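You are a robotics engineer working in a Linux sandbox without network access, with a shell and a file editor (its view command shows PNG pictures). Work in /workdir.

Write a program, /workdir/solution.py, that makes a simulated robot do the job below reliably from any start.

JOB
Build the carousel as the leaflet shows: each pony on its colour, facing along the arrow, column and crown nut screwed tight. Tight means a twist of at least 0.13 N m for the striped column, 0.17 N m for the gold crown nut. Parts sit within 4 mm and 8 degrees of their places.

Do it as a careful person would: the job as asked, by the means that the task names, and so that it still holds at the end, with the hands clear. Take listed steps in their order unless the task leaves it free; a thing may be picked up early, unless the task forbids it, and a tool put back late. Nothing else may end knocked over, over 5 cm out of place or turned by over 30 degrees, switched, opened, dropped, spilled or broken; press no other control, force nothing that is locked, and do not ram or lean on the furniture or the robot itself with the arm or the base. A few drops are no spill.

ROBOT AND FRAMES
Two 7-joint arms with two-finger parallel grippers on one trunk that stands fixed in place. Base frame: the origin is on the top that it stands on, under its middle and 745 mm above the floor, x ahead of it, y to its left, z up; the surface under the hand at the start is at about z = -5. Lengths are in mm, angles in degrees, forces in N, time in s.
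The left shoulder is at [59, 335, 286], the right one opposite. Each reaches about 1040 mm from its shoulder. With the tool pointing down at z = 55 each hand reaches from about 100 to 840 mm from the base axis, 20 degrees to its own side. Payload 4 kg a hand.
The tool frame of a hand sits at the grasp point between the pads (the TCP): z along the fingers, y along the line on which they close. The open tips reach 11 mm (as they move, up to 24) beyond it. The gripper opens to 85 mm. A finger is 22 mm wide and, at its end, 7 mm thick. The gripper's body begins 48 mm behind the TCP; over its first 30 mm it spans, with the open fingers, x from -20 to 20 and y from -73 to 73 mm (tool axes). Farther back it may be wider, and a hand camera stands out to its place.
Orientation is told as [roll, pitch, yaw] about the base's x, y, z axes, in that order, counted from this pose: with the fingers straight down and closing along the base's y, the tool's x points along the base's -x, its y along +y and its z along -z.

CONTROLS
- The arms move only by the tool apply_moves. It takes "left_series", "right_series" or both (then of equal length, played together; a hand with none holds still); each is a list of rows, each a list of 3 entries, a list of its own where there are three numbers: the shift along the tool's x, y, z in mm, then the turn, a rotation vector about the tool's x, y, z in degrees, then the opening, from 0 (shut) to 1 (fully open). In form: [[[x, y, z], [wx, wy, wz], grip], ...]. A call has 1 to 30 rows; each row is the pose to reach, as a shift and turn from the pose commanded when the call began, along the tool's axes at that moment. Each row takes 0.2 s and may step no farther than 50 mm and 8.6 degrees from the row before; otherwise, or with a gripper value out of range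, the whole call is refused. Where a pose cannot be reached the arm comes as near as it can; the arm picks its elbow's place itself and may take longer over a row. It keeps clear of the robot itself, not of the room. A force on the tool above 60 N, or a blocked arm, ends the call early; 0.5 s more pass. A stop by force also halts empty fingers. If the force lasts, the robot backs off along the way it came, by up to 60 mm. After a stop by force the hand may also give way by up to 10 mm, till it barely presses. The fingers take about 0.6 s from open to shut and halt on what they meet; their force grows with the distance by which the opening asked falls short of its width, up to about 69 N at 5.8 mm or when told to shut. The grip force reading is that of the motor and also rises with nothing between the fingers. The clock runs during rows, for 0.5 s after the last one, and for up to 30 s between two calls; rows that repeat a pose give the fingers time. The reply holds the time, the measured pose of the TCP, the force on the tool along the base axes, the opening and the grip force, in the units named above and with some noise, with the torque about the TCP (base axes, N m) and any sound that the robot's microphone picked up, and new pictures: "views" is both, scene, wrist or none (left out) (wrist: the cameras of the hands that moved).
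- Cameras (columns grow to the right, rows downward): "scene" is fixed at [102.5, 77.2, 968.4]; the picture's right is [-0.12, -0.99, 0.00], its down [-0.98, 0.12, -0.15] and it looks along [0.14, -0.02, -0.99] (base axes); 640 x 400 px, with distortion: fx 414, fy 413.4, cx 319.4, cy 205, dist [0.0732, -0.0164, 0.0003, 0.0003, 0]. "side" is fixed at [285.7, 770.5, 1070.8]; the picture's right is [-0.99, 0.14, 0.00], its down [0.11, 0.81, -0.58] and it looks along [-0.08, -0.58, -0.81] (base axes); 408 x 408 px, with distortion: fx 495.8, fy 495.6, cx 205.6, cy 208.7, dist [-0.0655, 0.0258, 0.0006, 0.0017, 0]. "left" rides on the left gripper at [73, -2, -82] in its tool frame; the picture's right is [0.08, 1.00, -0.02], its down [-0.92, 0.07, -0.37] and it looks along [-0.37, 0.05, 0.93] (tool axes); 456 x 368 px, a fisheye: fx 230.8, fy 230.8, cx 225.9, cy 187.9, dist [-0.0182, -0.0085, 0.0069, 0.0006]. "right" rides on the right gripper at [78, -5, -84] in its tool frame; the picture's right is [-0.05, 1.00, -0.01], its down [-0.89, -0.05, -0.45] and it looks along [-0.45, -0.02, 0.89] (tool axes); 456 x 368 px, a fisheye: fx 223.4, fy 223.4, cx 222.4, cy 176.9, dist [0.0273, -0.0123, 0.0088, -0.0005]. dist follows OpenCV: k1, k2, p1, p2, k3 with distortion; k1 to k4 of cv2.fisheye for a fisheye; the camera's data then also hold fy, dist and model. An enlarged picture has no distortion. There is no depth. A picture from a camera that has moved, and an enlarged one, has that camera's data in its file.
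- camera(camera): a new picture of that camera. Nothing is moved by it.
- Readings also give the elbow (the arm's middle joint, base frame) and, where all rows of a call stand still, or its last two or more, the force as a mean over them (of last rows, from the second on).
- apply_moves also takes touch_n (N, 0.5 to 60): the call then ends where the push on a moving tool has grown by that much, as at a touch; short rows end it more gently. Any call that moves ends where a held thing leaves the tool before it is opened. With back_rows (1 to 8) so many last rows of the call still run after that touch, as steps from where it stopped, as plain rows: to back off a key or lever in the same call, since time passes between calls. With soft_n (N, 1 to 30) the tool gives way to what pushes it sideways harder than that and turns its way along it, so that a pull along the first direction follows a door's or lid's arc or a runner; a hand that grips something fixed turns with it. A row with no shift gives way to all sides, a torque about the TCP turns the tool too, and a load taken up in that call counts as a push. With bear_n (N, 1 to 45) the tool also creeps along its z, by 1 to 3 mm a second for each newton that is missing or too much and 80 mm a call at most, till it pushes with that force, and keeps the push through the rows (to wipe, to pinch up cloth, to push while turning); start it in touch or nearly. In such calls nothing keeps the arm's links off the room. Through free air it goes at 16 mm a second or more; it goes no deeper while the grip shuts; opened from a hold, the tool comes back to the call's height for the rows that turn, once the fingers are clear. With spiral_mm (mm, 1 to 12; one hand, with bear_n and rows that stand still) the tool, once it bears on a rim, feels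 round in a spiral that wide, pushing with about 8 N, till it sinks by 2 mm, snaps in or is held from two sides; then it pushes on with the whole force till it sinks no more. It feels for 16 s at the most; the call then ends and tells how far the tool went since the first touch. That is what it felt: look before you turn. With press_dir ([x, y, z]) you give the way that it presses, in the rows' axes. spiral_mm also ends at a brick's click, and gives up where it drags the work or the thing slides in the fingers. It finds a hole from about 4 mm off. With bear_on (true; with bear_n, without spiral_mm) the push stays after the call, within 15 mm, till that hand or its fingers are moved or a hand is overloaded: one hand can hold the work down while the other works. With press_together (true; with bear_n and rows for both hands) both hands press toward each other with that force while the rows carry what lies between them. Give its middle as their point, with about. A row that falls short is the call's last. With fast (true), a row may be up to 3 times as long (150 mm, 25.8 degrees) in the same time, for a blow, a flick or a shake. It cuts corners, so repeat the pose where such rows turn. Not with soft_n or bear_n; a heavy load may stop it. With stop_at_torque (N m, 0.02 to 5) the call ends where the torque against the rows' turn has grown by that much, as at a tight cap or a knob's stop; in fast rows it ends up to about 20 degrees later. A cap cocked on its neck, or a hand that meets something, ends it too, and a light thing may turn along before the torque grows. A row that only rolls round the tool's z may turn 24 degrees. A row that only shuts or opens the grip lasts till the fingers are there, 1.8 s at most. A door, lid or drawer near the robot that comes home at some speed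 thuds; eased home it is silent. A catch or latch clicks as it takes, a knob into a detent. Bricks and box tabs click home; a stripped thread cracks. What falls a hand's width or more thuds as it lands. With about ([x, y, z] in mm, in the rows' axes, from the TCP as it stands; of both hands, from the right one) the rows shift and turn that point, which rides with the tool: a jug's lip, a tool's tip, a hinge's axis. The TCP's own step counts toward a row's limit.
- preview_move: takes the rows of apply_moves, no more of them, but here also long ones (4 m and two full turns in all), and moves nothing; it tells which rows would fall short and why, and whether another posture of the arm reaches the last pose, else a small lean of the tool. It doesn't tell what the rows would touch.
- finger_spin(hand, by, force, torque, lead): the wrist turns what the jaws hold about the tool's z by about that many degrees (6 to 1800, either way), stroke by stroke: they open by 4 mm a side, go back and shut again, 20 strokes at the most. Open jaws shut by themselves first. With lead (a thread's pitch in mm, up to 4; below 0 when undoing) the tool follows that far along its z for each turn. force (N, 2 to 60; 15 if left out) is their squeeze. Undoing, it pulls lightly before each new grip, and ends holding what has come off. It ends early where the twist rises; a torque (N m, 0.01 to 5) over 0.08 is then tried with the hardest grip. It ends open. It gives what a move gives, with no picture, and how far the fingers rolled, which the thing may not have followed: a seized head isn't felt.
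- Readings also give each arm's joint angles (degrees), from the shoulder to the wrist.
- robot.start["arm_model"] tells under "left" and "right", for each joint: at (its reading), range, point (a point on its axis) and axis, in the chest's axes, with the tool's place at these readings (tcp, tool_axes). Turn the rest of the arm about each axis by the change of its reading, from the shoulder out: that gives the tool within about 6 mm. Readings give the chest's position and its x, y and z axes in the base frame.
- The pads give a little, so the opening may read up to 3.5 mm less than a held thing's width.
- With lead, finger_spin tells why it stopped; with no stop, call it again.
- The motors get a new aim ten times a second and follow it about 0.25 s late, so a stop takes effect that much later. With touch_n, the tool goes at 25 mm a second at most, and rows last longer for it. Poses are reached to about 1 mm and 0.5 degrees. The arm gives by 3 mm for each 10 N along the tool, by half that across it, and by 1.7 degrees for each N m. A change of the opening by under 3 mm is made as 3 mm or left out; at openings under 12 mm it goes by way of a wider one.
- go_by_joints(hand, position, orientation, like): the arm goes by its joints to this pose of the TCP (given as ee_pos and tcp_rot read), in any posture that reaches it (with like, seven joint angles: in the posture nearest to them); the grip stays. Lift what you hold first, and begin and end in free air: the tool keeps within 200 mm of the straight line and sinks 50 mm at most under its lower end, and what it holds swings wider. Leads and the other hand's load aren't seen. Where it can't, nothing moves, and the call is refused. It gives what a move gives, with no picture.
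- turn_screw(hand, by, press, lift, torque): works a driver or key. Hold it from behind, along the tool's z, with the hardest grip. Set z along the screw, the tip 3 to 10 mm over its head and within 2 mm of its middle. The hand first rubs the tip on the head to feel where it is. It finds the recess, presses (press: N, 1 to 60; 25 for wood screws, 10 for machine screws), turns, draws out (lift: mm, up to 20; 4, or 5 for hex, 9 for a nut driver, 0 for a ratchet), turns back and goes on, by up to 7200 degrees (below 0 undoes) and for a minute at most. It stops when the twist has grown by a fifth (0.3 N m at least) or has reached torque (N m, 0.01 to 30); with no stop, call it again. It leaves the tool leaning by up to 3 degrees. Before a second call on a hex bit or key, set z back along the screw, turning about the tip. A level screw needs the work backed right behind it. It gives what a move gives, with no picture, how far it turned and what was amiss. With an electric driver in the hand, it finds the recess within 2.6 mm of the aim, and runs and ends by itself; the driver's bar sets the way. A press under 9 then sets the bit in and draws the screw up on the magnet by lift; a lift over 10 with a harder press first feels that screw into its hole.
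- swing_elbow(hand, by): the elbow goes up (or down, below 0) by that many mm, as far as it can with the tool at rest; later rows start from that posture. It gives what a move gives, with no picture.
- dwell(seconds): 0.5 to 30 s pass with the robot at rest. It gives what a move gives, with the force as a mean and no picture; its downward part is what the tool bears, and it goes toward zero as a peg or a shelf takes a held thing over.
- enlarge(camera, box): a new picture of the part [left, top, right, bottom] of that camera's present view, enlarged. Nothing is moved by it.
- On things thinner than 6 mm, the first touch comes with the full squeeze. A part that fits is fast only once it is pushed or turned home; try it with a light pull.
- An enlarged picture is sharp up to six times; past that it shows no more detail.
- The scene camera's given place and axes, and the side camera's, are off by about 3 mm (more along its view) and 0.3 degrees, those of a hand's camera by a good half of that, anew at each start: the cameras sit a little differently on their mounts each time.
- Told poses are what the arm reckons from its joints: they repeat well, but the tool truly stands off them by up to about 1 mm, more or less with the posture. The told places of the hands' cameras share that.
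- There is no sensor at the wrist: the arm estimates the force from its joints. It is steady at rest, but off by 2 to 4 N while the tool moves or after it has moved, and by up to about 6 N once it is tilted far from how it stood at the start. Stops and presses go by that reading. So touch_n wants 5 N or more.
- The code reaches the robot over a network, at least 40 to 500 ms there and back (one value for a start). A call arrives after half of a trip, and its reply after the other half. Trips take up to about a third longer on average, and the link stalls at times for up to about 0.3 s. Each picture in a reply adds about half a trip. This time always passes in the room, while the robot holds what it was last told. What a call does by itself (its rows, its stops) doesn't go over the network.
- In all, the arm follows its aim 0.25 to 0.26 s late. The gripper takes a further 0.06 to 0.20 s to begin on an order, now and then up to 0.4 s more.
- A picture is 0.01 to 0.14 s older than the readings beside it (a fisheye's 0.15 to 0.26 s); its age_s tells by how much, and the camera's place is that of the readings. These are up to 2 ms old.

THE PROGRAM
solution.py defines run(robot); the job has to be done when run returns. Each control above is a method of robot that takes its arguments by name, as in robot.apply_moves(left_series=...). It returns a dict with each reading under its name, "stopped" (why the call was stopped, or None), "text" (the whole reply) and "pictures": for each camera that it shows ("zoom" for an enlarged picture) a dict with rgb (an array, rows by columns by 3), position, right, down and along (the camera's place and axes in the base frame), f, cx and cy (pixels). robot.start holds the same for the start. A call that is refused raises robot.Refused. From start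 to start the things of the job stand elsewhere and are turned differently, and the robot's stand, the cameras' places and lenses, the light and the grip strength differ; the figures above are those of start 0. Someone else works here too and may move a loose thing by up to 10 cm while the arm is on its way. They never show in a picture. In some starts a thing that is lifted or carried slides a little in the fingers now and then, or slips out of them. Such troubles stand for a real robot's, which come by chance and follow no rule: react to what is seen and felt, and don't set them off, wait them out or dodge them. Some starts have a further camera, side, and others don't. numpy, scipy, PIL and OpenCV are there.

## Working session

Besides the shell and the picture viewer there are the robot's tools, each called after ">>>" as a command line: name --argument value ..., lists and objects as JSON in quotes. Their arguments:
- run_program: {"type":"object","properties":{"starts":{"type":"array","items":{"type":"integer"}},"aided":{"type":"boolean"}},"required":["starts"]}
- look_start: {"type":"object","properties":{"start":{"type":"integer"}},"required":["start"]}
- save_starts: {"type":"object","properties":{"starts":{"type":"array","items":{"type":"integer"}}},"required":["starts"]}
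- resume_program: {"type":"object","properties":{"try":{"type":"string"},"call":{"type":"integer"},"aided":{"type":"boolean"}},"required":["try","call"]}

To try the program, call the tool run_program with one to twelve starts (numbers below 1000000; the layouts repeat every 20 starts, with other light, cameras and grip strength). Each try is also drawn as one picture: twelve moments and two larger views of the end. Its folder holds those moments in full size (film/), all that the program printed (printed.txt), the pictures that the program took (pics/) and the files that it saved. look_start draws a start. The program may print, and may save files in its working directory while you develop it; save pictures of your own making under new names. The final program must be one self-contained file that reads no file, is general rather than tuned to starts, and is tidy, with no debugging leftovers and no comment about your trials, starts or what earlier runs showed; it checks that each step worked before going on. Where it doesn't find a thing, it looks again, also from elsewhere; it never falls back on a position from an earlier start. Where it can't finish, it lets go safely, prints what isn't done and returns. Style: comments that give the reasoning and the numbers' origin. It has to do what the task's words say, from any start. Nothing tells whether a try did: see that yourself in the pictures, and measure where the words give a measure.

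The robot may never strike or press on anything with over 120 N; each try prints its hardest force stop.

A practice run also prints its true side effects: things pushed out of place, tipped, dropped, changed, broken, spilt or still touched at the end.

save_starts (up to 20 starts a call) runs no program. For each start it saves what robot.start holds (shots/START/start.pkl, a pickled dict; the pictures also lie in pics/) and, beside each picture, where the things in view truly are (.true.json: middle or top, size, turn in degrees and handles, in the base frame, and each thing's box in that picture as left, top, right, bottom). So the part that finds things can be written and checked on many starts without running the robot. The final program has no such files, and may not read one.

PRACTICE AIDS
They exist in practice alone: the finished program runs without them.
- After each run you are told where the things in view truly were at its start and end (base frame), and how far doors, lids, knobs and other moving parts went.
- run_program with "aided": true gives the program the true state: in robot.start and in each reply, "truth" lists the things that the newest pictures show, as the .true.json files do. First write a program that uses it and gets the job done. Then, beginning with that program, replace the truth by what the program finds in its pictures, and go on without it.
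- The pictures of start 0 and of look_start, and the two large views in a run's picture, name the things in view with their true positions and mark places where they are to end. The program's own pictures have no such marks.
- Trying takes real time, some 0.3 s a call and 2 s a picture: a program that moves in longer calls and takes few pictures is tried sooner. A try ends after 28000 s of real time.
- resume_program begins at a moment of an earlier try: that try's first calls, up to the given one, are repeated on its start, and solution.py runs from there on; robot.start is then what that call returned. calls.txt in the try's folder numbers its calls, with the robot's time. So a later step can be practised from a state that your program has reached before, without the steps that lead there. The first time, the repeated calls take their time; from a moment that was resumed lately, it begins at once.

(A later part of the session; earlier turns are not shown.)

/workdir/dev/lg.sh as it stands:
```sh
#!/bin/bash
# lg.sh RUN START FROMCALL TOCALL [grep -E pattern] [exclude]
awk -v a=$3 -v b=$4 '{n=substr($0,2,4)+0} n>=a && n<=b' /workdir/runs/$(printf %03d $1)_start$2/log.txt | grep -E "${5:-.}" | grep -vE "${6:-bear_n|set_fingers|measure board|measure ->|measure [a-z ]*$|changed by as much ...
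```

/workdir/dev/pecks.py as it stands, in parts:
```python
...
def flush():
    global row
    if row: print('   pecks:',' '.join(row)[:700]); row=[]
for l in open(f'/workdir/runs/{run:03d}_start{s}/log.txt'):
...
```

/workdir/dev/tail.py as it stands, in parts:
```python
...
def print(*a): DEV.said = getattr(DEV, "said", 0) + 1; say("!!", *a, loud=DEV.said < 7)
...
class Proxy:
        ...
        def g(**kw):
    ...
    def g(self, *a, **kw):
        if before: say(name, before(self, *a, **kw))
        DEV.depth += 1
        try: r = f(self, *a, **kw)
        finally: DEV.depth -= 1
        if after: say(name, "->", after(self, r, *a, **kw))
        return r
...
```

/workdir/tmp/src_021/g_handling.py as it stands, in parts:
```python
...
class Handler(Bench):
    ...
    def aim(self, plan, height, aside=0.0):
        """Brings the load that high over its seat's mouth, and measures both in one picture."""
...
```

```bash
cd /workdir; python3 dev/pecks.py 21 20 560 1060 170 | cut -c1-520 | head -70
```

```text
   pecks: @564 (294.1,72.1) 182.7 182.7 182.2 184.3 184.4 184.2 184.1 184.2 184.2 184.1 184.1 184.0 184.1 184.1 184.2 184.4 184.2 184.2 184.4 184.1 183.9 184.1 184.0 184.3 184.2 184.1 184.1 184.1 184.0 184.1
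709 plan -> left h11 tool [294.8 70.4 184.1] yaw 57.6 lean 179.6 to board tool [427.4 -56.8 30.9] yaw 68.9 lean 179.7 cpu 80
714 fit#94 check_load nut m=0.56 [427.8 -56.6 19.] yaw 10.0 lean 1.3 | err [-0. -0.3 1.] yaw 84 tilt 0
714 fit#95 check_load nut m=0.47 [426.7 -59.1 12.7] yaw 10.6 lean 2.7 | err [-1.5 -3.8 -5.4] yaw 85 tilt 0
   pecks: @718 (428.1,-57.8) 31.8
720 !! the nut does not go down
727 fit#96 measure canopy m=0.62 [290.1 75.7 98.4] yaw -92.4 lean 0.3 | err [-0.8 -0.2 -0.1] yaw -119 tilt 0
727 measure -> True size [0.998 0.998 0.998]
727 advance nut
734 fit#98 measure nut m=0.53 [426.3 -56.6 -0.9] yaw 10.6 lean 1.4 | err [-1.3 -0.6 -1.] yaw 85 tilt 0
734 spot -> nut m=0.58 [425.9 -57.5 -1.3] yaw -0.0 lean 2.3| err [-1.6 -1.1 -1.4] yaw 74 tilt 0
734 fit#99 measure nut m=0.53 [426.3 -56.5 -0.9] yaw -1.4 lean 1.2 | err [-1.3 -0.5 -1.] yaw 73 tilt 0
734 spot -> nut m=0.54 [426.5 -56.4 -0.4] yaw -0.0 lean 1.6| err [-1.1 -0.6 -0.4] yaw 74 tilt 0
734 fit#100 measure nut m=0.55 [426.3 -56.5 -1.] yaw -2.1 lean 1.3 | err [-1.3 -0.5 -1.] yaw 72 tilt 0
734 measure -> True size [0.998 0.998 0.998]
734 misfit -> nut [126.3 141.6 -151.] yaw 90.3 lean 1.3
734 plan -> left h11 tool [427. -56.5 29.] yaw 27.9 lean 178.7 to canopy tool [290.1 75.7 180.] yaw 27.6 lean 180.0 cpu 84
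738 fit#102 sight nut m=0.52 [426.1 -57. -1.] yaw -2.2 lean 1.8 | err [-1.4 -1. -1.] yaw 72 tilt 0
742 set_fingers -> left 0.0 reads 27.7 gf 31.2
747 fit#104 check_load nut m=0.49 [290.7 75.9 171.9] yaw -3.9 lean 1.0 | err [-1.4 -0.3 -1.2] yaw 70 tilt 1
747 fit#105 check_load nut m=0.45 [287.9 74.6 164.6] yaw -1.0 lean 5.4 | err [-5.3 -2.2 -8.5] yaw 73 tilt 1
747 fit#106 aim canopy m=0.74 [290.3 76. 99.] yaw -92.4 lean 0.0 | err [-0.7 -0. 0.5] yaw -119 tilt 0
   pecks: @751 (289.2,75.8) 178.8 181.1 181.2 181.0 179.2 181.1 181.2 181.0 181.3 181.0 181.3 181.2 181.2 179.7 179.9 182.0 181.7 181.7 181.8 181.9 181.9 181.8 182.0 182.0 181.9 182.0 182.0 182.1 181.8 181.8 181.8 181.8 181.8 181.8 181.9 181.7 182.1 181.7 181.9 181.7 181.8
951 plan -> left h11 tool [293.2 74.3 181.8] yaw 29.2 lean 178.4 to board tool [397.1 -61.3 29.8] yaw 42.2 lean 178.7 cpu 86
956 fit#108 check_load nut m=0.57 [398. -60.6 18.7] yaw 10.5 lean 0.6 | err [-0.9 -0.5 -0.3] yaw 59 tilt 1
956 fit#109 check_load nut m=0.45 [396. -62.6 12.4] yaw 11.3 lean 3.9 | err [-3.8 -3.4 -6.6] yaw 60 tilt 1
   pecks: @960 (396.7,-61.5) 29.2
962 !! the nut does not go down
969 fit#110 measure canopy m=0.65 [286.1 80.1 98.6] yaw -92.0 lean 0.3 | err [0.1 -0.8 0.] yaw -120 tilt 0
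969 measure -> True size [0.998 0.998 0.998]
969 advance nut
975 fit#112 measure nut m=0.50 [397. -59.8 -0.9] yaw 5.0 lean 1.5 | err [-0.6 0.2 -1.] yaw 54 tilt 0
975 spot -> nut m=0.58 [396.5 -59.9 -1.1] yaw 1.7 lean 2.4| err [-0.8 0.1 -1.2] yaw 51 tilt 0
975 fit#113 measure nut m=0.51 [397.7 -59.8 -1.6] yaw 3.9 lean 0.3 | err [-0.4 0.2 -1.6] yaw 53 tilt 0
975 spot -> nut m=0.53 [397.7 -57.9 -1.6] yaw 0.8 lean 2.6| err [-0.4 1.4 -1.7] yaw 50 tilt 0
975 fit#114 measure nut m=0.52 [397.1 -59.9 -0.9] yaw 4.2 lean 1.3 | err [-0.5 0.2 -0.9] yaw 53 tilt 0
975 measure -> True size [0.998 0.998 0.998]
975 misfit -> nut [136. 115.8 -151.1] yaw 96.2 lean 1.3
975 plan -> left h11 tool [397.8 -59.8 29.] yaw -25.8 lean 178.7 to canopy tool [286.1 80.1 180.2] yaw -32.0 lean 180.0 cpu 90
979 fit#116 sight nut m=0.57 [396.6 -59.7 -0.9] yaw 4.0 lean 1.6 | err [-0.9 0.1 -0.9] yaw 53 tilt 0
983 set_fingers -> left 0.0 reads 28.1 gf 31.8
988 fit#118 check_load nut m=0.45 [286.6 79.3 172.] yaw -4.0 lean 0.8 | err [-0.6 0.4 -1.1] yaw 52 tilt 2
988 fit#119 check_load nut m=0.38 [284.3 80.8 170.] yaw -2.2 lean 1.0 | err [-2.5 1.6 -3.] yaw 54 tilt 2
988 fit#120 aim canopy m=0.75 [286.3 80.8 98.9] yaw -92.0 lean 0.0 | err [0.3 -0.2 0.3] yaw -120 tilt 0
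   pecks: @992 (285.6,81.8) 179.7 182.0 181.8 182.0 181.9 182.0 181.9 181.8 181.8 181.8 181.8 181.7 181.8 181.9
```

```bash
cd /workdir; python3 dev/pecks.py 21 29 630 860 170 | cut -c1-520 | head -50
```

```text
   pecks: @633 (289.8,66.8) 182.1 182.4 180.6 180.9 181.1 183.1 182.9 183.0 183.1 182.9 182.9 183.1 183.0 182.8 183.0 183.0 182.9 183.0 183.1 183.1 182.9 183.1 181.3 183.0 183.0 183.1 183.2 183.0
768 plan -> right h11 tool [291.9 63.7 183.] yaw -171.9 lean 178.2 to board tool [392.6 -59.3 27.8] yaw 176.3 lean 178.2 cpu 66
773 fit#125 check_load nut m=0.62 [390.4 -59.4 14.2] yaw -109.2 lean 1.2 | err [-2.9 -0.3 3.3] yaw 131 tilt 3
773 fit#126 check_load nut m=0.71 [391.9 -59.4 11.2] yaw -106.9 lean 0.9 | err [-0.8 -0.3 0.3] yaw 133 tilt 3
   pecks: @777 (394.2,-58.9) 34.7
779 !! the nut does not go down
786 fit#127 measure canopy m=0.71 [288.9 56.5 97.8] yaw -91.9 lean 0.3 | err [-0.1 -0.3 0.3] yaw -180 tilt 0
786 measure -> True size [0.946 0.946 1.004]
786 advance nut
792 fit#129 measure nut m=0.56 [393.8 -61.1 -2.4] yaw -110.5 lean 1.3 | err [0.6 -0.8 -0.3] yaw 130 tilt 0
792 spot -> nut m=0.56 [393.5 -62.1 -3.4] yaw 0.7 lean 2.2| err [0.5 -1.5 -1.4] yaw -119 tilt 0
792 fit#130 measure nut m=0.57 [393.7 -61.1 -2.4] yaw 4.3 lean 1.1 | err [0.5 -0.8 -0.4] yaw -116 tilt 0
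792 spot -> nut m=0.67 [394.9 -60.9 -3.] yaw 1.7 lean 2.3| err [1.2 -0.8 -1.] yaw -118 tilt 0
792 fit#131 measure nut m=0.57 [393.8 -61. -2.2] yaw 4.8 lean 1.2 | err [0.6 -0.7 -0.2] yaw -115 tilt 0
792 measure -> True size [0.946 0.946 1.004]
792 misfit -> nut [114.1 108.6 -152.1] yaw 96.2 lean 1.1
792 plan -> right h11 tool [393.4 -60.6 27.6] yaw -175.7 lean 178.9 to canopy tool [288.9 56.5 179.7] yaw 163.1 lean 180.0 cpu 70
796 fit#133 sight nut m=0.57 [393.8 -60.5 -2.4] yaw 4.6 lean 0.9 | err [0.7 -0.3 -0.3] yaw -115 tilt 0
800 set_fingers -> right 0.0 reads 26.5 gf 44.8
805 fit#135 check_load nut m=0.56 [289. 56.9 171.6] yaw -16.4 lean 0.8 | err [-0.1 -0.3 -0.3] yaw -115 tilt 1
805 fit#136 check_load nut m=0.47 [292.3 55.9 165.] yaw -17.3 lean 3.7 | err [4.2 -1.5 -7.] yaw -116 tilt 1
805 fit#137 aim canopy m=0.83 [288.5 56.8 98.3] yaw -91.8 lean 0.0 | err [-0.5 -0.2 0.8] yaw -180 tilt 0
   pecks: @809 (288.7,57.3) 179.6 179.8 181.5 181.6 181.4 179.6 181.8 181.7 181.8 180.2 180.1
```

```bash
cd /workdir; grep -n 'advance nut' runs/021_start1/log.txt | head; python3 dev/pecks.py 21 1 520 800 170 | cut -c1-520 | head -40
```

```text
417:[ 373  667.2] advance nut
689:[ 628 1020.6] advance nut
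957:[ 940 1416.9] advance nut
   pecks: @521 (342.0,7.5) 189.6 189.8 190.1 189.6 190.0 189.9 189.8 189.6 189.8 189.7 189.8 189.7 189.7 189.7 189.8 189.8 189.9 189.7 189.8
611 plan -> right h11 tool [343.8 8.3 189.8] yaw 151.7 lean 179.8 to board tool [387.7 -150.4 32.1] yaw 160.2 lean 179.7 cpu 43
   pecks: @614 (395.4,-135.9) 173.4
614 plan -> right h11 tool [395.4 -135.9 173.4] yaw 160.5 lean 178.6 to board tool [442.4 -139.9 32.1] yaw 160.2 lean 179.7 cpu 44
   pecks: @616 (402.6,-137.2) 173.4
616 plan -> right h11 tool [402.6 -137.2 173.4] yaw 160.4 lean 178.8 to board tool [370.8 -210.3 32.1] yaw 160.2 lean 179.7 cpu 44
618 stopped: stopped (right hand): the force on the tool passed its limit at 88 N (the readings are from after the stop); t
   pecks: @619 (405.0,-149.7) 173.3
621 !! the nut does not go down
628 fit#92 measure canopy m=0.03 [348.6 -10.5 109.4] yaw -86.2 lean 6.5 | err [-51.6 136.6 6.2] yaw 57 tilt 0
628 spot -> canopy m=0.13 [539.2 -111.9 1.3] yaw 8.1 lean 4.7| err [137.5 39. -101.8] yaw 151 tilt 0
628 fit#93 measure canopy m=0.04 [557.2 -117.6 -22.1] yaw 6.0 lean 9.0 | err [154.6 34.9 -125.5] yaw 149 tilt 0
628 spot -> canopy m=0.87 [401.1 -147.4 102.8] yaw 36.7 lean 0.2| err [-0.9 1.7 -0.3] yaw 180 tilt 0
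628 fit#94 measure canopy m=0.82 [401.9 -148.3 101.9] yaw 36.9 lean 0.5 | err [-0.3 0.8 -1.2] yaw 180 tilt 0
628 measure -> True size [0.928 0.928 1.02]
628 advance nut
634 fit#96 measure nut m=0.59 [400.4 -148.4 153.6] yaw 69.2 lean 0.7 | err [-1.6 -0.2 -2.1] yaw -92 tilt 0
634 spot -> nut m=0.68 [381.8 -147.8 127.3] yaw 0.3 lean 4.2| err [-19. 0.5 -28.4] yaw -161 tilt 0
634 fit#97 measure nut m=0.59 [400.6 -148.5 153.7] yaw 1.8 lean 1.0 | err [-1.5 -0.2 -1.9] yaw -159 tilt 0
634 spot -> nut m=0.64 [399.4 -141.6 144.5] yaw -0.5 lean 3.1| err [-2.1 5.7 -11.2] yaw -161 tilt 0
634 fit#98 measure nut m=0.58 [400.4 -148.5 153.5] yaw -2.0 lean 0.9 | err [-1.6 -0.2 -2.2] yaw -163 tilt 0
634 measure -> True size [0.928 0.928 1.02]
634 fit#100 misfit canopy m=0.78 [400.5 -148.7 101.3] yaw -83.2 lean 0.0 | err [-1.5 0.3 -1.8] yaw 60 tilt 0
634 misfit -> nut [-0.2 0.1 -0.3] yaw 85.1 lean 1.0
634 plan -> right h11 tool [400.5 -148. 183.9] yaw 136.9 lean 179.0 to canopy tool [400.5 -148.7 184.2] yaw 136.8 lean 180.0 cpu 51
638 fit#101 sight nut m=0.65 [402.2 -149. 153.8] yaw 1.6 lean 0.7 | err [0.2 -0.8 -1.9] yaw -159 tilt 0
638 fit#102 sight nut m=0.65 [402.2 -149.1 153.8] yaw 1.5 lean 0.8 | err [0.3 -0.9 -1.9] yaw -159 tilt 0
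642 set_fingers -> right 0.0 reads 26.0 gf 32.4
642 screw
   pecks: 6/43:184:-4 6/43:183:1 6/43:183:0 6/43:182:-4 6/43:182:-1 |25.7 6/43:182:-6 6/43:181:4 6/43:181:1 6/43:180:-4 6/43:180:-10 |25.1 6/43:180:-4 6/43:180:-12 6/43:180:-6 6/43:179:-7 6/43:178:-3 |26.0 6/43:179:-2 10/8:179:0 10/8:178:-8 10/8:177:-1 10/8:176:-10 10/8:175:-14 |26.0 10/8:178:-6 10/8:178:-6 10/8:177:-12 10/8:175:-7 |24.8 10/8:178:-24 10/8:178:-17 10/8:178:-9 10/8:177:-3 10/8:176:-12 10/8:176:-4 10/8:176:-13 10/8:176:4 10/8:176:6 10/8:176:3 10/8:176:-3 10/8:176:8 |25.1 6/5:178:-5 |25.7 |25.7 10/8:17
```

```bash
cd /workdir; W=170 dev/lg.sh 21 1 386 430 | cut -c1-190 | grep -v stopped | head -50
```

```text
387 put 
390 swing -> right [340. 9.1 206.8] yaw 152.2 lean 179.6 q [47. 23. -4. 96. 1. 60. 101.] like [50. 23. -0. 96. -0. 60. 102.]
392 fit#88 check_load nut m=0.59 [339.7 9. 176.8] yaw 62.9 lean 0.7 | err [-0.2 -0.2 -1.9] yaw -96 tilt 1
392 fit#89 check_load nut m=0.53 [342.6 7.3 170.1] yaw 61.1 lean 5.1 | err [3.9 -2.3 -8.6] yaw -98 tilt 1
392 fit#90 aim canopy m=0.92 [340. 9.1 102.6] yaw -87.6 lean 0.0 | err [0. 0.1 -0.5] yaw 60 tilt 0
392 fit#91 aim canopy m=0.92 [340. 9.1 102.6] yaw -87.6 lean 0.0 | err [0. 0.1 -0.5] yaw 60 tilt 0
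396 sl [-0.2 0. -13.1] [340.6 9.1 184.6] yaw 151.7 lean 179.7 F [4.1 0.4 -0.4] T -0.03 w 25.1
399 sl [-0.3 -0.8 -2.1] [341.8 9.9 194.7] yaw 152.1 lean 179.9 F [2.8 0.7 -11.4] T -0.01 w 25.1
401 sl [-0.4 0.4 -13.7] [341.9 8.7 185.2] yaw 151.6 lean 179.6 F [1.1 0.6 -10.] T -0.01 w 25.1
406 sl [-0.3 -0. -14.1] [341.2 10.1 185.6] yaw 152.0 lean 179.9 F [2.6 1.2 -9.] T -0.07 w 24.8
411 sl [-0.3 -0.1 -15.] [340.1 10.2 186.5] yaw 151.6 lean 179.7 F [1.6 0. -8.9] T -0.06 w 24.8
416 sl [0.4 0.5 -15.4] [338.9 8.6 186.9] yaw 151.6 lean 179.6 F [3.3 0.1 -8.5] T -0.04 w 24.8
421 sl [-0.1 0.2 -15.9] [340.5 8.9 187.4] yaw 152.1 lean 179.9 F [3.7 -1.3 -9.2] T -0.03 w 24.8
426 sl [0.8 0.2 -16.2] [340.7 8.9 187.7] yaw 151.6 lean 179.7 F [2.1 0.5 -9.5] T -0.05 w 24.8
```

```bash
cd /workdir; cat > dev/thr.py <<'E'
import re,sys,glob
for f in sorted(glob.glob(f'/workdir/runs/{sys.argv[1]}_start*/log.txt')):
    name=None; row=[]; on=False; prev=''
    for l in open(f):
        m=re.match(r'\[ *(\d+) +[\d.]+\] +(.*)',l)
        if not m: continue
        t=' '.join(m[2].split()).replace('[ ','[').replace(' ]',']')
        if t.startswith('advance'): name=t.split()[1]
        if name in('nut','column') and re.search(r'aim (canopy|platform)',t): on=True; row=[]
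        if on and t.startswith('slide') and prev.startswith('stopped'):
            v=re.findall(r'\[(.*?)\]',t); left=[float(x) for x in v[0].split()]; p=[float(x) for x in v[1].split()]; F=[float(x) for x in v[2].split()]
            if not row: z0=p[2]+left[2]+14
            row.append(f"{p[2]-z0:.1f}({F[2]:.0f})")
        if on and (t.startswith('screw') or t.startswith('plan')):
            print(f.split('/')[-2],name,m[1],'OK' if t.startswith('screw') else 'NO',' '.join(row[:13]),len(row)); on=False
        prev=t
E
python3 dev/thr.py '0[12][17]'
```

```text
011_start0 column 56 OK -6.2(1) 1
017_start1 column 99 NO -2.2(0) 6.4(-0) -2.3(0) 3
017_start1 column 150 OK 0.3(-0) 4.8(0) 0.0(-0) 3
017_start1 nut 496 OK -1.2(-0) 1.8(0) 1.7(-1) 1.7(0) -1.0(1) 5
017_start1 nut 742 NO  0
017_start18 column 122 OK -1.1(0) 4.6(-1) 4.5(0) -0.8(3) 4
017_start19 column 204 OK 2.1(-0) 1.8(-2) 1.9(0) 2.0(0) 5.5(-0) 5.4(2) 5.4(-2) 5.1(1) 5.4(0) 5.4(1) 5.5(0) 5.4(1) 5.5(0) 16
017_start3 column 99 OK -1.5(2) 3.8(1) -1.5(1) 3
017_start3 nut 472 OK -2.0(1) 1.4(2) 1.5(1) 1.6(1) -1.8(0) 5
017_start4 column 91 NO  0
017_start4 column 303 OK -0.6(2) 5.0(2) 4.9(1) 5.1(2) 5.1(2) -0.7(0) 6
017_start5 column 205 OK 0.7(2) 0.6(2) 4.1(-1) 0.5(1) 4
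017_start5 nut 775 OK 0.0(1) 1.8(1) 1.9(1) 1.7(0) 1.7(0) 0.2(2) 1.9(2) 1.7(1) 1.8(2) 2.0(-0) 1.8(-0) 2.1(1) 1.9(3) 35
017_start6 column 122 OK 0.6(0) 4.1(2) 0.9(2) 3
017_start8 column 110 OK 1.2(0) 4.8(1) 4.5(-0) 1.3(1) 4
021_start1 column 95 OK -0.8(-0) 3.9(-2) -0.6(1) 3
021_start1 nut 611 NO -0.9(-0) -0.3(-10) 0.1(-9) 1.0(-9) 1.4(-8) 1.9(-9) 2.2(-10) 2.7(-9) 2.9(-9) 3.1(-8) 3.9(-9) 3.4(-10) 3.8(-8) 44
021_start20 column 90 OK 0.0(2) 0.0(0) 3.8(2) 3.8(2) 4.0(1) 3.8(2) 0.0(2) 7
021_start20 nut 709 NO -0.5(-1) 1.9(-1) 1.8(-0) 1.8(-1) 1.7(-1) 1.8(-2) 1.7(-1) 2.0(-2) 1.6(-1) 1.8(-0) 1.8(-0) 1.3(-1) 3.4(-1) 39
021_start20 nut 951 NO -1.1(-0) 1.2(-1) 1.3(-1) 1.1(-2) -0.7(-1) 1.2(0) 1.3(-2) 1.1(1) 1.4(-1) 1.1(-1) 1.4(0) 1.3(-1) 1.3(-1) 41
021_start20 nut 1122 OK -1.0(-0) 1.3(-1) 1.1(-0) 1.3(-1) 1.2(-2) 1.3(-2) 1.2(-2) 1.1(-3) 1.1(-2) 1.1(-2) 1.1(-2) 1.0(0) 1.1(-0) 27
021_start22 column 113 OK 0.1(0) 5.1(1) 5.2(1) 5.1(0) 5.0(2) -0.1(-0) 6
021_start22 nut 492 OK -0.5(-0) 2.7(0) 2.6(1) 2.7(0) 2.5(1) 2.3(0) 2.5(1) 2.4(-0) 2.3(0) 2.5(0) 2.4(-1) 2.5(-0) 2.3(0) 16
021_start27 column 108 OK -0.1(1) 0.2(1) 0.0(0) 0.0(1) 0.2(2) 4.9(1) 0.3(1) 7
021_start27 nut 508 OK 0.0(0) 2.7(2) 2.9(1) 2.6(0) 3.0(2) 2.9(0) -0.1(1) 7
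021_start29 column 169 OK -0.1(0) 3.6(1) 0.2(0) 3
021_start29 nut 768 NO 0.2(3) 2.4(2) 2.3(3) 2.1(2) 2.5(2) 2.1(2) 2.3(2) 2.3(1) 2.4(2) 2.2(2) 2.1(4) 2.1(2) 2.3(2) 41
021_start29 nut 969 OK 0.0(1) 0.2(-1) 1.9(3) 2.0(1) 1.8(3) 0.0(0) 2.2(1) 2.1(1) 2.2(-0) 0.6(2) 0.5(2) 0.4(3) 0.4(-1) 33
021_start30 column 132 OK 0.4(1) 3.8(-0) 0.1(1) 3
021_start30 nut 622 OK -0.5(0) 1.2(1) -0.6(-2) 1.3(0) 1.4(1) -1.2(2) 6
021_start30 nut 758 OK 0.2(3) 1.7(2) -1.6(3) 3
021_start32 column 224 OK -1.4(1) -1.7(1) -1.5(2) -1.5(-2) -1.6(1) -1.6(2) -1.7(0) 4.1(0) -1.7(0) 9
021_start32 nut 744 OK -1.5(1) 2.3(-0) 2.2(0) 2.1(2) 2.1(0) 2.0(2) 2.1(1) 2.1(1) 2.1(0) 2.2(1) 2.1(0) 2.1(1) 2.3(2) 31
021_start34 column 102 OK 0.1(1) 4.6(1) 4.5(1) 4.4(1) 4.4(2) 0.2(1) 6
021_start34 nut 608 OK -0.4(2) 1.8(2) 1.8(3) 1.7(2) 1.9(0) 1.8(3) 1.8(0) 1.9(3) 1.8(3) 1.8(3) 1.8(2) 1.8(2) 1.7(2) 37
021_start36 column 178 OK -1.0(-2) -0.9(0) 4.2(1) 4.0(-1) 4.6(0) 4.3(1) 4.3(-0) -1.0(0) 8
021_start36 nut 634 OK -1.3(-0) 2.1(-1) 2.1(-1) 2.2(1) 2.3(0) 2.2(0) -1.2(0) 7
021_start37 column 109 OK 0.9(0) 5.1(0) 5.2(-1) 5.0(1) 5.0(-1) 1.0(1) 6
021_start37 nut 617 OK 0.0(1) 2.4(0) 2.2(1) 2.2(0) 2.3(1) 0.2(-0) 6
021_start38 column 142 OK -1.5(1) 4.1(1) 4.0(2) 4.0(1) -1.3(1) 5
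021_start39 column 133 OK 0.6(-0) 3.9(-1) 3.6(0) 0.5(2) 4
```

```bash
cd /workdir; sed -i "s/' '.join(row)\[:700\]/' '.join(row)[:3000]/" dev/pecks.py; python3 dev/pecks.py 21 20 1120 1560 170 | head -20; grep -n "release" -A3 runs/021_start20/log.txt | sed -n 100,112p | cut -c1-160
```

```text
   pecks: @1122 (283.7,84.4) 180.0
1122 screw
   pecks: 6/43:180:-8 6/43:179:-8 6/43:179:-16 6/43:178:-15 6/43:178:-3 |27.7 6/43:178:-6 6/43:178:-10 6/43:177:-13 6/43:177:-15 6/43:176:-15 |26.9 6/43:176:-17 6/43:176:5 6/43:176:-19 6/43:175:-14 6/43:174:-13 |27.3 6/43:175:-4 6/43:175:-15 10/8:175:-16 10/8:174:2 |27.7 6/5:174:-11 |27.7 |27.7 10/8:175:2 |28.1 6/5:174:-13 |28.1 |27.7 10/8:175:-13 10/8:175:4 |26.9 6/5:174:-4 |27.3 |27.7 10/8:175:-19 10/8:175:-7 10/8:175:-19 10/8:175:-18 10/8:174:3 |27.7 6/5:175:-5 |27.7 |27.7 10/8:174:-16 10/8:174:-16 10/8:174:1 |27.7 6/5:174:-20 |27.3 |27.3 10/8:174:-19 10/8:174:-28 10/8:174:-14 10/8:174:-11 10/8:173:-1 |27.7 6/5:174:-11 |27.7 |27.7 10/8:173:-19 10/8:173:-7 10/8:173:-7 10/8:173:-5 10/8:173:-6 10/8:173:-16 10/8:173:-10 10/8:173:-17 10/8:173:-12 10/8:173:-6 10/8:172:-26 10/8:172:-5 10/8:172:0 |28.1 6/5:173:-6 |28.1 |27.7 10/8:173:-13 10/8:173:-29 10/8:173:-25 10/8:173:-6 10/8:173:-9 10/8:173:-18 10/8:173:-6 10/8:172:-10 10/8:172:-19 10/8:172:-15 10/8:172:-14 10/8:171:-14 10/8:171:-17 10/8:171:-11 10/8:170:18 |27.7 6/5:172:3 |27.7 |27.7 14/5:172:-10 |27.7 3/5:172:-15 |27.7 9/5:172:-19 |27.7 6/5:173:-21 |27.7 |27.7 10/8:172:-23 10/8:171:26 |27.7 6/5:172:-8 |27.7 |27.7 14/5:172:-4 |27.7 3/5:172:-14 |27.7 9/5:172:-3 |27.7 6/5:172:-12 |27.7 |27.7 14/5:172:-15 |27.7 3/5:172:-5 |27.7 9/5:172:6 |27.7 6/5:172:4 |27.7 |27.7 14/5:172:3 |27.7 3/5:172:-12 |27.7 9/5:172:-12 |27.7 6/5:172:-9 |27.7 |27.7 14/5:172:-12 |27.7 3/5:172:-1 |27.7 9/5:172:-5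 |27.7 6/5:171:-1 |27.7 |27.7 14/5:171:-2
1544 !! the nut is at its stop, but the pads slip at about 0.33 N m
1544 screw -> {'column'}
1545 advance nut
1552 fit#122 measure nut m=0.54 [283.4 84.4 141.6] yaw -3.8 lean 0.4 | err [-0.6 0.3 -1.4] yaw 129 tilt 0
1552 spot -> nut m=0.62 [284.3 84.3 144.2] yaw 1.1 lean 0.9| err [0.5 0.3 1.2] yaw 134 tilt 0
1552 fit#123 measure nut m=0.54 [283.5 84.3 141.7] yaw 6.3 lean 0.2 | err [-0.6 0.3 -1.3] yaw 139 tilt 0
1552 spot -> nut m=0.49 [282.5 93. 125.] yaw -0.3 lean 1.2| err [-1.1 9. -18.] yaw 133 tilt 0
1552 fit#124 measure nut m=0.54 [283.6 84.3 141.8] yaw 3.0 lean 0.4 | err [-0.5 0.3 -1.3] yaw 136 tilt 0
1552 measure -> True size [0.998 0.998 0.998]
1552 fit#126 misfit canopy m=0.14 [283.8 84.8 97.9] yaw -90.4 lean 0.0 | err [-0.2 0.8 -0.7] yaw -89 tilt 0
1552 misfit -> nut [0. 0. -8.9] yaw 88.2 lean 0.4
1558 fit#127 measure platform m=0.43 [283.5 84. 23.3] yaw -92.0 lean 1.3 | err [-0.5 0.1 2.2] yaw 26 tilt 0
1558 spot -> platform m=0.36 [283.5 83.9 23.] yaw -117.9 lean 1.0| err [-0.5 -0.1 1.9] yaw 0 tilt 0
1558 fit#128 measure platform m=0.56 [283.5 84. 23.1] yaw -118.0 lean 0.9 | err [-0.5 0. 2.] yaw 0 tilt 0
1558 spot -> platform m=0.37 [283.5 84.2 23.5] yaw -118.0 lean 1.2| err [-0.6 0.2 2.4] yaw -0 tilt 0
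1558 fit#129 measure platform m=0.56 [283.5 84. 23.1] yaw -118.0 lean 0.9 | err [-0.5 0. 2.] yaw 0 tilt 0
1558 measure -> True size [0.998 0.998 0.998]
250:[ 259  375.4]   release 
251-[ 259  375.4]    set_fingers -> right 46.0 reads 46.4 gf 0.1
252-[ 263  379.1]   set_fingers -> right 0.0 reads 28.5 gf 31.6
253-[ 264  379.9]   bear_n 3 5 [292.5, 70.5, 115.6] [0.1, 1.2, 0.0] q7 70.90 T 0.05
254:[ 264  379.9]   release 
255-[ 265  381.1]    set_fingers -> right 46.0 reads 46.0 gf 0.0
256:[ 265  381.1]   release 
257-[ 265  381.1]    set_fingers -> right 46.0 reads 46.0 gf 0.0
258-[ 269  384.8]   set_fingers -> right 0.0 reads 29.6 gf 31.6
259-[ 270  385.7]   bear_n 9 5 [293.3, 70.7, 115.1] [1.8, -1.9, 8.0] q7 70.60 T 0.05
260:[ 270  385.7]   release 
261-[ 272  387.6]    set_fingers -> right 46.0 reads 45.6 gf 0.1
262:[ 272  387.6]   release 
```

```bash
cd /workdir; python3 dev/pecks.py 21 30 590 900 170 | cut -c1-900| head -60
```

```text
593 fit#96 check_load nut m=0.53 [313.3 102.6 180.3] yaw -153.4 lean 1.0 | err [0.2 -0.7 -1.3] yaw -133 tilt 0
593 fit#97 check_load nut m=0.52 [311.2 96.4 176.9] yaw -153.9 lean 5.3 | err [-1.3 -5.1 -4.8] yaw -134 tilt 0
593 fit#98 aim canopy m=0.89 [313. 102.7 105.4] yaw -93.1 lean 0.0 | err [-0. 0.7 0.4] yaw -0 tilt 0
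   pecks: @597 (313.1,101.7) 188.4 190.1 188.3 190.2 190.3 187.7
622 screw
   pecks: 6/43:188:13 6/43:188:-14 6/43:188:4 6/43:188:-5 6/43:187:-7
631 EXTRA heard thud
631 SOUND heard: thud
633 set_fingers -> left 0.0 reads 0.0 gf 33.9
635 !! the fingers missed the nut
645 fit#100 measure canopy m=0.63 [311. 106.9 104.3] yaw -92.7 lean 0.1 | err [0.1 -0.1 -0.7] yaw 60 tilt 0
645 measure -> True size [0.991 0.991 1.026]
645 advance nut
651 fit#102 measure nut m=0.10 [329.4 107.7 143.7] yaw -7.1 lean 8.9 | err [-99.1 333.2 150.9] yaw 82 tilt 115
651 spot -> nut m=0.00
651 measure -> False size [0.991 0.991 1.026]
653 spot -> nut m=0.80 [415.3 -226.7 16.5] yaw 148.9 lean 89.5| err [-2.3 13.3 7.6] yaw -122 tilt 115
662 fit#103 measure nut m=0.51 [413.3 -235.9 9.3] yaw 131.0 lean 86.8 | err [-0.3 0.7 1.2] yaw -140 tilt 115
662 spot -> nut m=0.82 [411.5 -228.5 18.2] yaw 107.7 lean 115.5| err [-0.4 1.9 2.1] yaw -163 tilt 115
662 fit#104 measure nut m=0.76 [412.2 -230.5 16.] yaw 107.6 lean 115.2 | err [0.3 0.2 -0.] yaw -163 tilt 115
662 measure -> True size [0.991 0.991 1.026]
662 misfit -> nut [332.1 117.1 -141.3] yaw -159.7 lean 115.2
662 !! the nut is not seen in its seat
668 fit#106 measure canopy m=0.66 [311. 106.5 105.4] yaw -92.6 lean 0.1 | err [0. -0.5 0.4] yaw 60 tilt 0
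668 measure -> True size [0.991 0.991 1.026]
668 advance nut
674 fit#108 measure nut m=0.75 [412.3 -231. 15.7] yaw 107.6 lean 114.9 | err [0.4 -0.2 -0.2] yaw -163 tilt 115
674 measure -> True size [0.991 0.991 1.026]
674 misfit -> nut [332.6 116.4 -142.7] yaw -159.8 lean 114.9
674 plan -> None
674 plan -> right h14 tool [424.1 -225.3 27.5] yaw 108.9 lean 174.9 to board tool [404.2 -182.5 34.6] yaw 121.0 lean 174.9 cpu 80
678 fit#110 sight nut m=0.80 [412.1 -231. 15.8] yaw 106.3 lean 115.1 | err [0.3 -0.6 -0.1] yaw -165 tilt 115
682 set_fingers -> right 0.0 reads 36.8 gf 42.7
686 fit#112 check_load nut m=0.79 [393.4 -190.4 39.9] yaw 120.9 lean 114.7 | err [0.3 -0.8 -0.9] yaw -164 tilt 114
686 fit#113 check_load nut m=0.77 [393.9 -191.2 39.] yaw 119.2 lean 114.6 | err [0.7 -1.7 -1.9] yaw -166 tilt 114
689 fit#114 check_load nut m=0.78 [394.3 -190.3 40.1] yaw 120.9 lean 114.5 | err [1. -0.4 -0.7] yaw -162 tilt 114
689 fit#115 check_load nut m=0.47 [395.1 -192.2 36.5] yaw 116.3 lean 114.6 | err [2.4 -3.4 -4.3] yaw -167 tilt 114
   pecks: @693 (404.6,-183.0) 32.8
696 advance nut
703 fit#116 measure nut m=0.65 [388.7 -158.9 21.5] yaw 82.9 lean 114.6 | err [0.2 0.7 -0.4] yaw 145 tilt 115
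703 measure -> True size [0.991 0.991 1.026]
703 misfit -> nut [261.6 89.5 -137.] yaw 175.5 lean 114.6
703 plan -> None
703 plan -> right h11 tool [408.6 -163.5 31.5] yaw -13.2 lean 145.4 to board tool [445.9 -137.8 28.4] yaw -90.9 lean 122.0 cpu 82
708 fit#118 sight nut m=0.62 [385.9 -159.1 21.8] yaw 83.5 lean 115.1 | err [-2.6 0.6 -0.1] yaw 147 tilt 115
708 fit#119 sight nut m=0.61 [385.6 -159. 21.8] yaw 83.4 lean 115.0 | err [-2.9 0.7 -0.2] yaw 147 tilt 115
712 set_fingers -> right 0.0 reads 27.5 gf 42.5
718 fit#120 check_load nut m=0.67 [445.9 -148.2 27.7] yaw -14.5 lean 21.2 | err [-0.2 -0.1 -1.] yaw -133 tilt 21
718 fit#121 check_load nut m=0.54 [446.1 -147.9 24.4] yaw -13.3 lean 29.5 | err [0.1 -2. -5.3] yaw -132 tilt 21
   pecks: @722 (446.3,-136.6) 26.4
724 advance nut
731 fit#122 measure nut m=0.43 [448.4 -139.6 3.8] yaw -16.7 lean 18.3 | err [-0.9 -0.6 0.4] yaw -129 tilt 0
731 spot -> nut m=0.76 [446.6 -144.1 5.4] yaw -0.1 lean 1.3| err [-1.6 -0.4 2.8] yaw -112 tilt 0
731 fit#123 measure nut m=0.55 [447.4 -143. 2.3] yaw 0.4 lean 0.8 | err [-0.6 0.7 -0.3] yaw -112 tilt 0
731 spot -> nut m=0.63 [448.2 -144.2 4.9] yaw 0.2 lean 1.5| err [0.4 -0.6 2.3] yaw -112 tilt 0
731 fit#124 measure nut m=0.57 [447.4 -143.1 2.2] yaw 0.8 lean 0.6 | err [-0.6 0.7 -0.3] yaw -111 tilt 0
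731 measure -> True size [0.991 0.991 1.026]
731 misfit -> nut [243.3 147.4 -156.2] yaw 93.4 lean 0.6
731 plan -> right h11 tool [447.4 -143.4 32.5] yaw 150.8 lean 179.4 to canopy tool [311. 106.5 188.7] yaw 162.4 lean 180.0 cpu 85
735 fit#126 sight nut m=0.60 [448. -143.9 2.3] yaw 1.5 lean 0.1 | err [0. 0.1 -0.3] yaw -111 tilt 0
```

```bash
cd /workdir; awk '/^\[ (59[3-9]|6[0-3][0-9]) /' runs/021_start30/log.txt | grep -v stopped | tr -s ' ' | cut -c1-190; sed -n 620,634p runs/021_start30/calls.txt | cut -c1-200; ls runs/021_start30 | grep -v '^f' ; ls runs/021_start30/film
```

```text
[ 593 1048.6] fit#96 check_load nut m=0.53 moved [-0.1 -0.3 0.4] [313.3 102.6 180.3] yaw -153.4 lean 1.0 | err [ 0.2 -0.7 -1.3] yaw -133 tilt 0 age 0
[ 593 1048.6] fit#97 check_load nut m=0.52 moved [-0.4 -1. 1. ] [311.2 96.4 176.9] yaw -153.9 lean 5.3 | err [-1.3 -5.1 -4.8] yaw -134 tilt 0 age 0
[ 593 1048.6] fit#98 aim canopy m=0.89 moved [-0.2 -0.1 0.3] [313. 102.7 105.4] yaw -93.1 lean 0.0 | err [-0. 0.7 0.4] yaw -0 tilt 0 age 0
[ 593 1048.6] fit#99 aim canopy m=0.89 moved [-0.2 -0.1 0.3] [313. 102.7 105.4] yaw -93.1 lean 0.0 | err [-0. 0.7 0.4] yaw -0 tilt 0 age 0
[ 594 1050.9] slide {'touch_n': 7.0} left [ 0.1 -0.6 0.5] [313.1 103.6 197.9] yaw 72.1 lean 179.1 F [-1. -0.1 -0.4] T 0.06 w 26.9
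[ 595 1051.9] slide {'touch_n': 7.0} left [0.3 0.4 0.1] [312.9 102.6 196.8] yaw 72.1 lean 179.1 F [-0.8 -0.2 0. ] T 0.09 w 26.9
[ 596 1052.9] slide {'touch_n': 7.0} left [ 0.1 -0.8 -0.8] [313.1 103.8 196.2] yaw 71.6 lean 179.1 F [ 0.2 0.6 -1.2] T 0.13 w 26.9
[ 597 1056.1] slide {'touch_n': 7.0} left [ 0.1 1.3 -13.5] [313.1 101.7 188.4] yaw 71.5 lean 179.3 F [-1.7 -2.6 0.4] T -0.12 w 26.9
[ 599 1058.9] slide {'touch_n': 7.0} left [ 0.3 0.2 -0.5] [314. 102.8 198.4] yaw 72.0 lean 179.4 F [ 0.3 -0.1 0. ] T -0.18 w 26.9
[ 600 1060.7] slide {'touch_n': 7.0} left [ 0.2 -0.5 -0.9] [314.1 103.5 197.3] yaw 71.5 lean 178.9 F [ 0.1 0. -0.4] T 0.08 w 26.9
[ 601 1061.7] slide {'touch_n': 7.0} left [-1.2 -0.2 0.3] [315.5 103.2 194.6] yaw 72.0 lean 179.4 F [-0.3 -1.3 0.2] T -0.07 w 26.9
[ 602 1064.4] slide {'touch_n': 7.0} left [ -0.6 0.4 -15.2] [314.9 102.6 190.1] yaw 72.0 lean 179.4 F [ 0.3 -0.1 0.7] T 0.01 w 26.9
[ 604 1066.4] slide {'touch_n': 7.0} left [-0.2 -0. -0.1] [313.9 104. 198. ] yaw 72.0 lean 178.9 F [0.4 0.7 0.2] T -0.19 w 26.9
[ 605 1067.5] slide {'touch_n': 7.0} left [-0.5 -0. 0.8] [314.2 104. 195.6] yaw 72.0 lean 179.5 F [ 0.9 -0.1 1.4] T -0.05 w 26.9
[ 606 1068.5] slide {'touch_n': 7.0} left [ 0.7 0.1 -1.2] [313. 103.9 196.1] yaw 71.5 lean 178.9 F [0.2 0.5 0. ] T -0.11 w 26.9
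[ 607 1070.8] slide {'touch_n': 7.0} left [ 2.6 -0.7 -13.4] [311.1 104.7 188.3] yaw 71.4 lean 178.9 F [-2.5 0.2 -1.9] T -0.08 w 26.9
[ 609 1073.6] slide {'touch_n': 7.0} left [ 0.2 0.6 -0.3] [312.4 103.4 198.1] yaw 72.0 lean 179.0 F [-0.1 0. 0.2] T -0.05 w 26.9
[ 610 1074.7] slide {'touch_n': 7.0} left [-0.3 -0.3 0.2] [312.9 104.3 196.1] yaw 71.5 lean 179.6 F [ 0.2 0.6 -0.2] T -0.04 w 26.9
[ 611 1076.5] slide {'touch_n': 7.0} left [-0.4 0.4 -1.2] [313. 103.6 196. ] yaw 72.0 lean 179.0 F [-0.1 -0.4 -0.4] T -0.15 w 26.9
[ 612 1079.5] slide {'touch_n': 7.0} left [ -0.5 0.1 -15.3] [313.1 103.9 190.2] yaw 72.0 lean 179.0 F [-0.1 -1.5 0.4] T 0.20 w 26.9
[ 614 1081.5] slide {'touch_n': 7.0} left [-0.2 0. 0.1] [312.3 103. 197.7] yaw 72.0 lean 179.0 F [ 0.1 0.7 -0.4] T -0.18 w 26.9
[ 615 1082.5] slide {'touch_n': 7.0} left [ 0.4 -0.1 -0.1] [311.7 103.1 196.4] yaw 72.0 lean 179.6 F [-0.3 0.4 -0.4] T -0.04 w 26.9
[ 616 1083.5] slide {'touch_n': 7.0} left [-0.1 -0.2 0.2] [312.2 103.2 194.6] yaw 71.5 lean 179.0 F [-0.4 0.3 -0.1] T 0.01 w 26.9
[ 617 1086.2] slide {'touch_n': 7.0} left [ -0.2 -0.1 -15.4] [312.3 103.1 190.3] yaw 72.0 lean 179.0 F [0.2 0.5 0.6] T 0.09 w 26.9
[ 619 1088.2] slide {'touch_n': 7.0} left [-0.4 0.2 0.3] [313. 101.9 197.5] yaw 72.0 lean 179.4 F [ 0.2 0.4 -0.8] T 0.05 w 26.4
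[ 620 1089.2] slide {'touch_n': 7.0} left [-0.4 0.1 -0.1] [313. 102. 196.4] yaw 71.5 lean 179.1 F [ 0.5 -0.1 -0.2] T -0.14 w 26.4
[ 621 1090.2] slide {'touch_n': 7.0} left [ 0.6 -0. 0.3] [312. 102.1 194.5] yaw 72.0 lean 179.0 F [0.8 0.1 0.9] T 0.06 w 26.4
[ 622 1093.3] slide {'touch_n': 7.0} left [ 0.1 0.5 -12.8] [312.5 101.6 187.7] yaw 72.0 lean 179.0 F [-0.4 0. 1.8] T 0.04 w 26.4
[ 622 1093.3] screw 
[ 623 1095.4] bear_n 6 43 [312.1, 100.5, 187.8] [-2.6, -1.1, 6.3] q7 -72.30 T 0.13
[ 624 1097.5] bear_n 6 43 [313.3, 100.7, 187.7] [-0.2, -0.2, 7.4] q7 -33.30 T -0.14
[ 625 1099.5] bear_n 6 43 [312.3, 101.6, 187.6] [-1.5, -0.3, 7.5] q7 5.40 T 0.04
[ 626 1101.5] bear_n 6 43 [311.9, 101.7, 187.5] [-1.3, -0.5, 3.8] q7 43.80 T -0.05
[ 627 1103.5] bear_n 6 43 [312.3, 100.9, 187.2] [-0.3, 0.3, 5.1] q7 82.40 T -0.07
[ 627 1103.5] release 
[ 629 1106.0] set_fingers -> left 43.0 reads 43.5 gf 0.1
[ 631 1110.6] EXTRA heard thud
[ 631 1110.6] SOUND heard: thud
[ 633 1113.1] set_fingers -> left 0.0 reads 0.0 gf 33.9
[ 633 1113.1] withdraw 
[ 633 1113.1] release 
[ 634 1114.5] set_fingers -> left 43.0 reads 43.5 gf 0.0
[ 635 1116.3] !! the fingers missed the nut
[ 635 1116.3] measure canopy
[ 637 1121.9] swing -> left [277.1 135.5 243.1] yaw 62.6 lean 164.0 q [ 75. 16. 51. 108. -17. 78. -79.] like [ 75. 16. 52. 108. -17. 78. -79.]
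[ 638 1125.2] swing -> left [263.4 134.8 291. ] yaw 44.9 lean 179.8 q [ 55. -2. 11. 112. 0. 70. -89.] like [ 44. -2. -0. 112. -0. 70. -89.]
[ 638 1125.2] swing -> left [263.4 134.8 291. ] yaw 44.9 lean 179.8 q [ 55. -2. 11. 112. 0. 70. -89.] like [ 44. -2. -0. 112. -0. 70. -89.]
620 1089.2 s apply_moves
621 1090.2 s apply_moves
622 1093.3 s apply_moves
623 1095.4 s apply_moves
624 1097.5 s apply_moves
625 1099.5 s apply_moves
626 1101.5 s apply_moves
627 1103.5 s apply_moves
628 1104.5 s apply_moves
629 1106.0 s apply_moves
630 1107.0 s apply_moves
631 1110.6 s apply_moves
632 1111.7 s apply_moves
633 1113.1 s apply_moves
634 1114.5 s apply_moves
calls.txt
dump.pkl
log.txt
pics
printed.txt
solution.py
00_0s.png
01_72s.png
02_128s.png
03_194s.png
04_310s.png
05_435s.png
06_670s.png
07_915s.png
08_1130s.png
09_1327s.png
10_1631s.png
11_1862s.png
```

```bash
cd /workdir; cat > dev/thr2.py <<'E'
import re,sys,glob
import numpy as np
for f in sorted(glob.glob(f'/workdir/runs/{sys.argv[1]}_start*/log.txt')):
    name=None; row=[]; on=False; prev=''; tw=None
    for l in open(f):
        m=re.match(r'\[ *(\d+) +[\d.]+\] +(.*)',l)
        if not m: continue
        t=' '.join(m[2].split()).replace('[ ','[').replace(' ]',']').replace(',','')
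        v=[[float(x) for x in g.split()] for g in re.findall(r'\[([-\d. ]*?)\]',t)]
        if t.startswith('advance'): name=t.split()[1]
        if name==sys.argv[2] and re.search(r'aim (canopy|platform)',t): on=True; row=[]
        if on and t.startswith('slide') and prev.startswith('stopped'): row.append(v)
        if on and t.startswith('screw'): on=False; tw=[]
        if tw is not None and t.startswith('bear_n'):
            tw.append(v)
            if len(tw)==6 or (len(tw)==5 and '30' in f[-12:]):
                rim=max(r[1][2] for r in row); aim=np.add(row[0][0],row[0][1])
                print(f.split('/')[-2][1:3],f.split('start')[-1][:-8].rjust(2),'1st gave',np.round(-np.array(row[0][0][:2]),1),f"{row[0][1][2]-rim:.1f}",'last at',np.round(np.array(row[-1][1][:2])-aim[:2],1),f"{row[-1][1][2]-rim:.1f}",'|',' '.join(f"{w[0][2]-rim:.1f}({np.hypot(*w[1][:2]):.0f})" for w in tw)); tw=None
        prev=t
E
python3 dev/thr2.py '0[12][17]' nut; echo; python3 dev/thr2.py '021' column
```

```text
17  1 1st gave [-0.3  0.3] -3.0 last at [-0.6 -0.1] -2.8 | -3.5(4) -3.8(4) -4.1(3) -4.4(3) -4.5(3) -6.0(2)
17  3 1st gave [-0.7  0.1] -3.6 last at [-0.3  1.8] -3.4 | -3.8(4) -4.2(4) -4.5(3) -4.8(4) -4.8(4) -6.1(4)
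17  5 1st gave [-0.2 -0.5] -3.4 last at [-0.8 -3.6] -2.2 | -2.6(5) -3.0(2) -3.4(4) -3.5(4) -3.9(3) -3.9(2)
21  1 1st gave [ 0.2 -0. ] -5.5 last at [  64.6 -158.8] -16.8 | -6.6(3) -6.8(4) -7.2(2) -7.9(2) -8.4(4) -8.3(4)
21 20 1st gave [-0.3  0.6] -2.4 last at [-2.2  3.2] -2.1 | -2.3(5) -2.7(2) -3.2(1) -3.6(2) -3.6(4) -4.3(2)
21 22 1st gave [-0.5 -0.3] -3.2 last at [-2.8 -2.2] -3.3 | -3.7(3) -4.3(2) -4.6(7) -4.8(7) -5.2(6) -5.9(3)
21 27 1st gave [-0.3 -0.5] -3.0 last at [-1.1 -1.9] -3.1 | -3.4(2) -3.8(2) -4.1(0) -4.4(3) -4.7(2) -4.1(3)
21 29 1st gave [0.  0.5] -2.2 last at [-2.2 -2.7] -3.5 | -3.8(3) -4.1(3) -4.5(1) -4.7(3) -5.1(4) -5.2(3)
21 30 1st gave [-0.1 -1.3] -1.9 last at [-0.7 -1.4] -2.6 | -2.5(3) -2.6(0) -2.7(2) -2.8(1) -3.1(0)
21 30 1st gave [ 0.3 -0.5] -1.5 last at [0.7 1.1] -3.3 | -3.4(2) -3.5(2) -3.6(2) -3.5(3) -3.6(3)
21 32 1st gave [0.  0.5] -3.8 last at [-2.9 -2.8] -4.0 | -4.4(4) -4.6(4) -4.9(3) -5.3(2) -5.7(2) -7.3(1)
21 34 1st gave [-0.   0.3] -2.4 last at [ 0.6 -3. ] -2.1 | -2.3(7) -2.5(7) -2.8(4) -3.1(5) -3.6(3) -4.4(1)
21 36 1st gave [-0.1  0.3] -3.6 last at [-1.4 -2.2] -3.5 | -3.9(6) -4.2(6) -4.6(5) -5.1(4) -5.4(3) -6.0(2)
21 37 1st gave [-0.1  0.9] -2.4 last at [-2.1 -0.2] -2.2 | -2.6(3) -2.9(4) -3.2(5) -3.7(5) -3.9(4) -4.0(2)

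21  1 1st gave [-0.3 -0.3] -4.7 last at [-0.2  0.1] -4.5 | -4.9(1) -5.4(1) -5.8(2) -6.1(4) -6.4(3) -6.8(1)
21 20 1st gave [-0. -0.] -4.0 last at [-0.6 -1.6] -4.0 | -4.3(5) -4.6(4) -4.9(4) -5.2(3) -5.5(4) -7.1(4)
21 22 1st gave [-0.2 -0.3] -5.1 last at [-1.3 -1.1] -5.3 | -5.6(4) -6.0(3) -6.3(3) -6.5(2) -6.8(2) -6.9(0)
21 27 1st gave [0.  0.1] -5.0 last at [-0.2  0.8] -4.6 | -4.9(2) -5.4(1) -5.7(1) -5.9(1) -6.2(2) -7.4(2)
21 29 1st gave [-0.1  0.3] -3.7 last at [-0.1  0.3] -3.4 | -3.6(5) -4.1(6) -4.4(3) -4.8(1) -5.1(2) -5.2(2)
21 30 1st gave [ 0.1 -0.3] -3.4 last at [-0.7  0.9] -3.7 | -4.0(4) -4.3(3) -4.4(4) -4.7(4) -5.1(5)
21 32 1st gave [-0.1  0. ] -5.5 last at [ 0.3 -1. ] -5.8 | -6.0(3) -6.5(4) -6.8(5) -7.1(4) -7.4(3) -7.5(3)
21 34 1st gave [0.2 0.1] -4.5 last at [-1.5  0. ] -4.4 | -4.7(5) -4.9(7) -5.3(5) -5.6(3) -5.7(3) -5.4(3)
21 36 1st gave [ 0.2 -0.1] -5.6 last at [-1.  -1.1] -5.6 | -6.0(5) -6.2(5) -6.6(4) -7.0(2) -7.0(3) -8.5(3)
21 37 1st gave [-0.3  0.3] -4.3 last at [-1.6 -0.8] -4.2 | -4.5(4) -4.6(4) -4.9(5) -5.4(3) -5.7(5) -7.2(2)
21 38 1st gave [0.3 0.1] -5.6 last at [-1.1  2. ] -5.4 | -5.7(4) -6.2(4) -6.5(5) -6.9(4) -7.0(6) -8.6(1)
21 39 1st gave [-0.1 -0. ] -3.3 last at [-0.8  0.9] -3.4 | -3.8(3) -4.0(1) -4.3(3) -4.4(3) -4.8(2) -5.4(1)
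```

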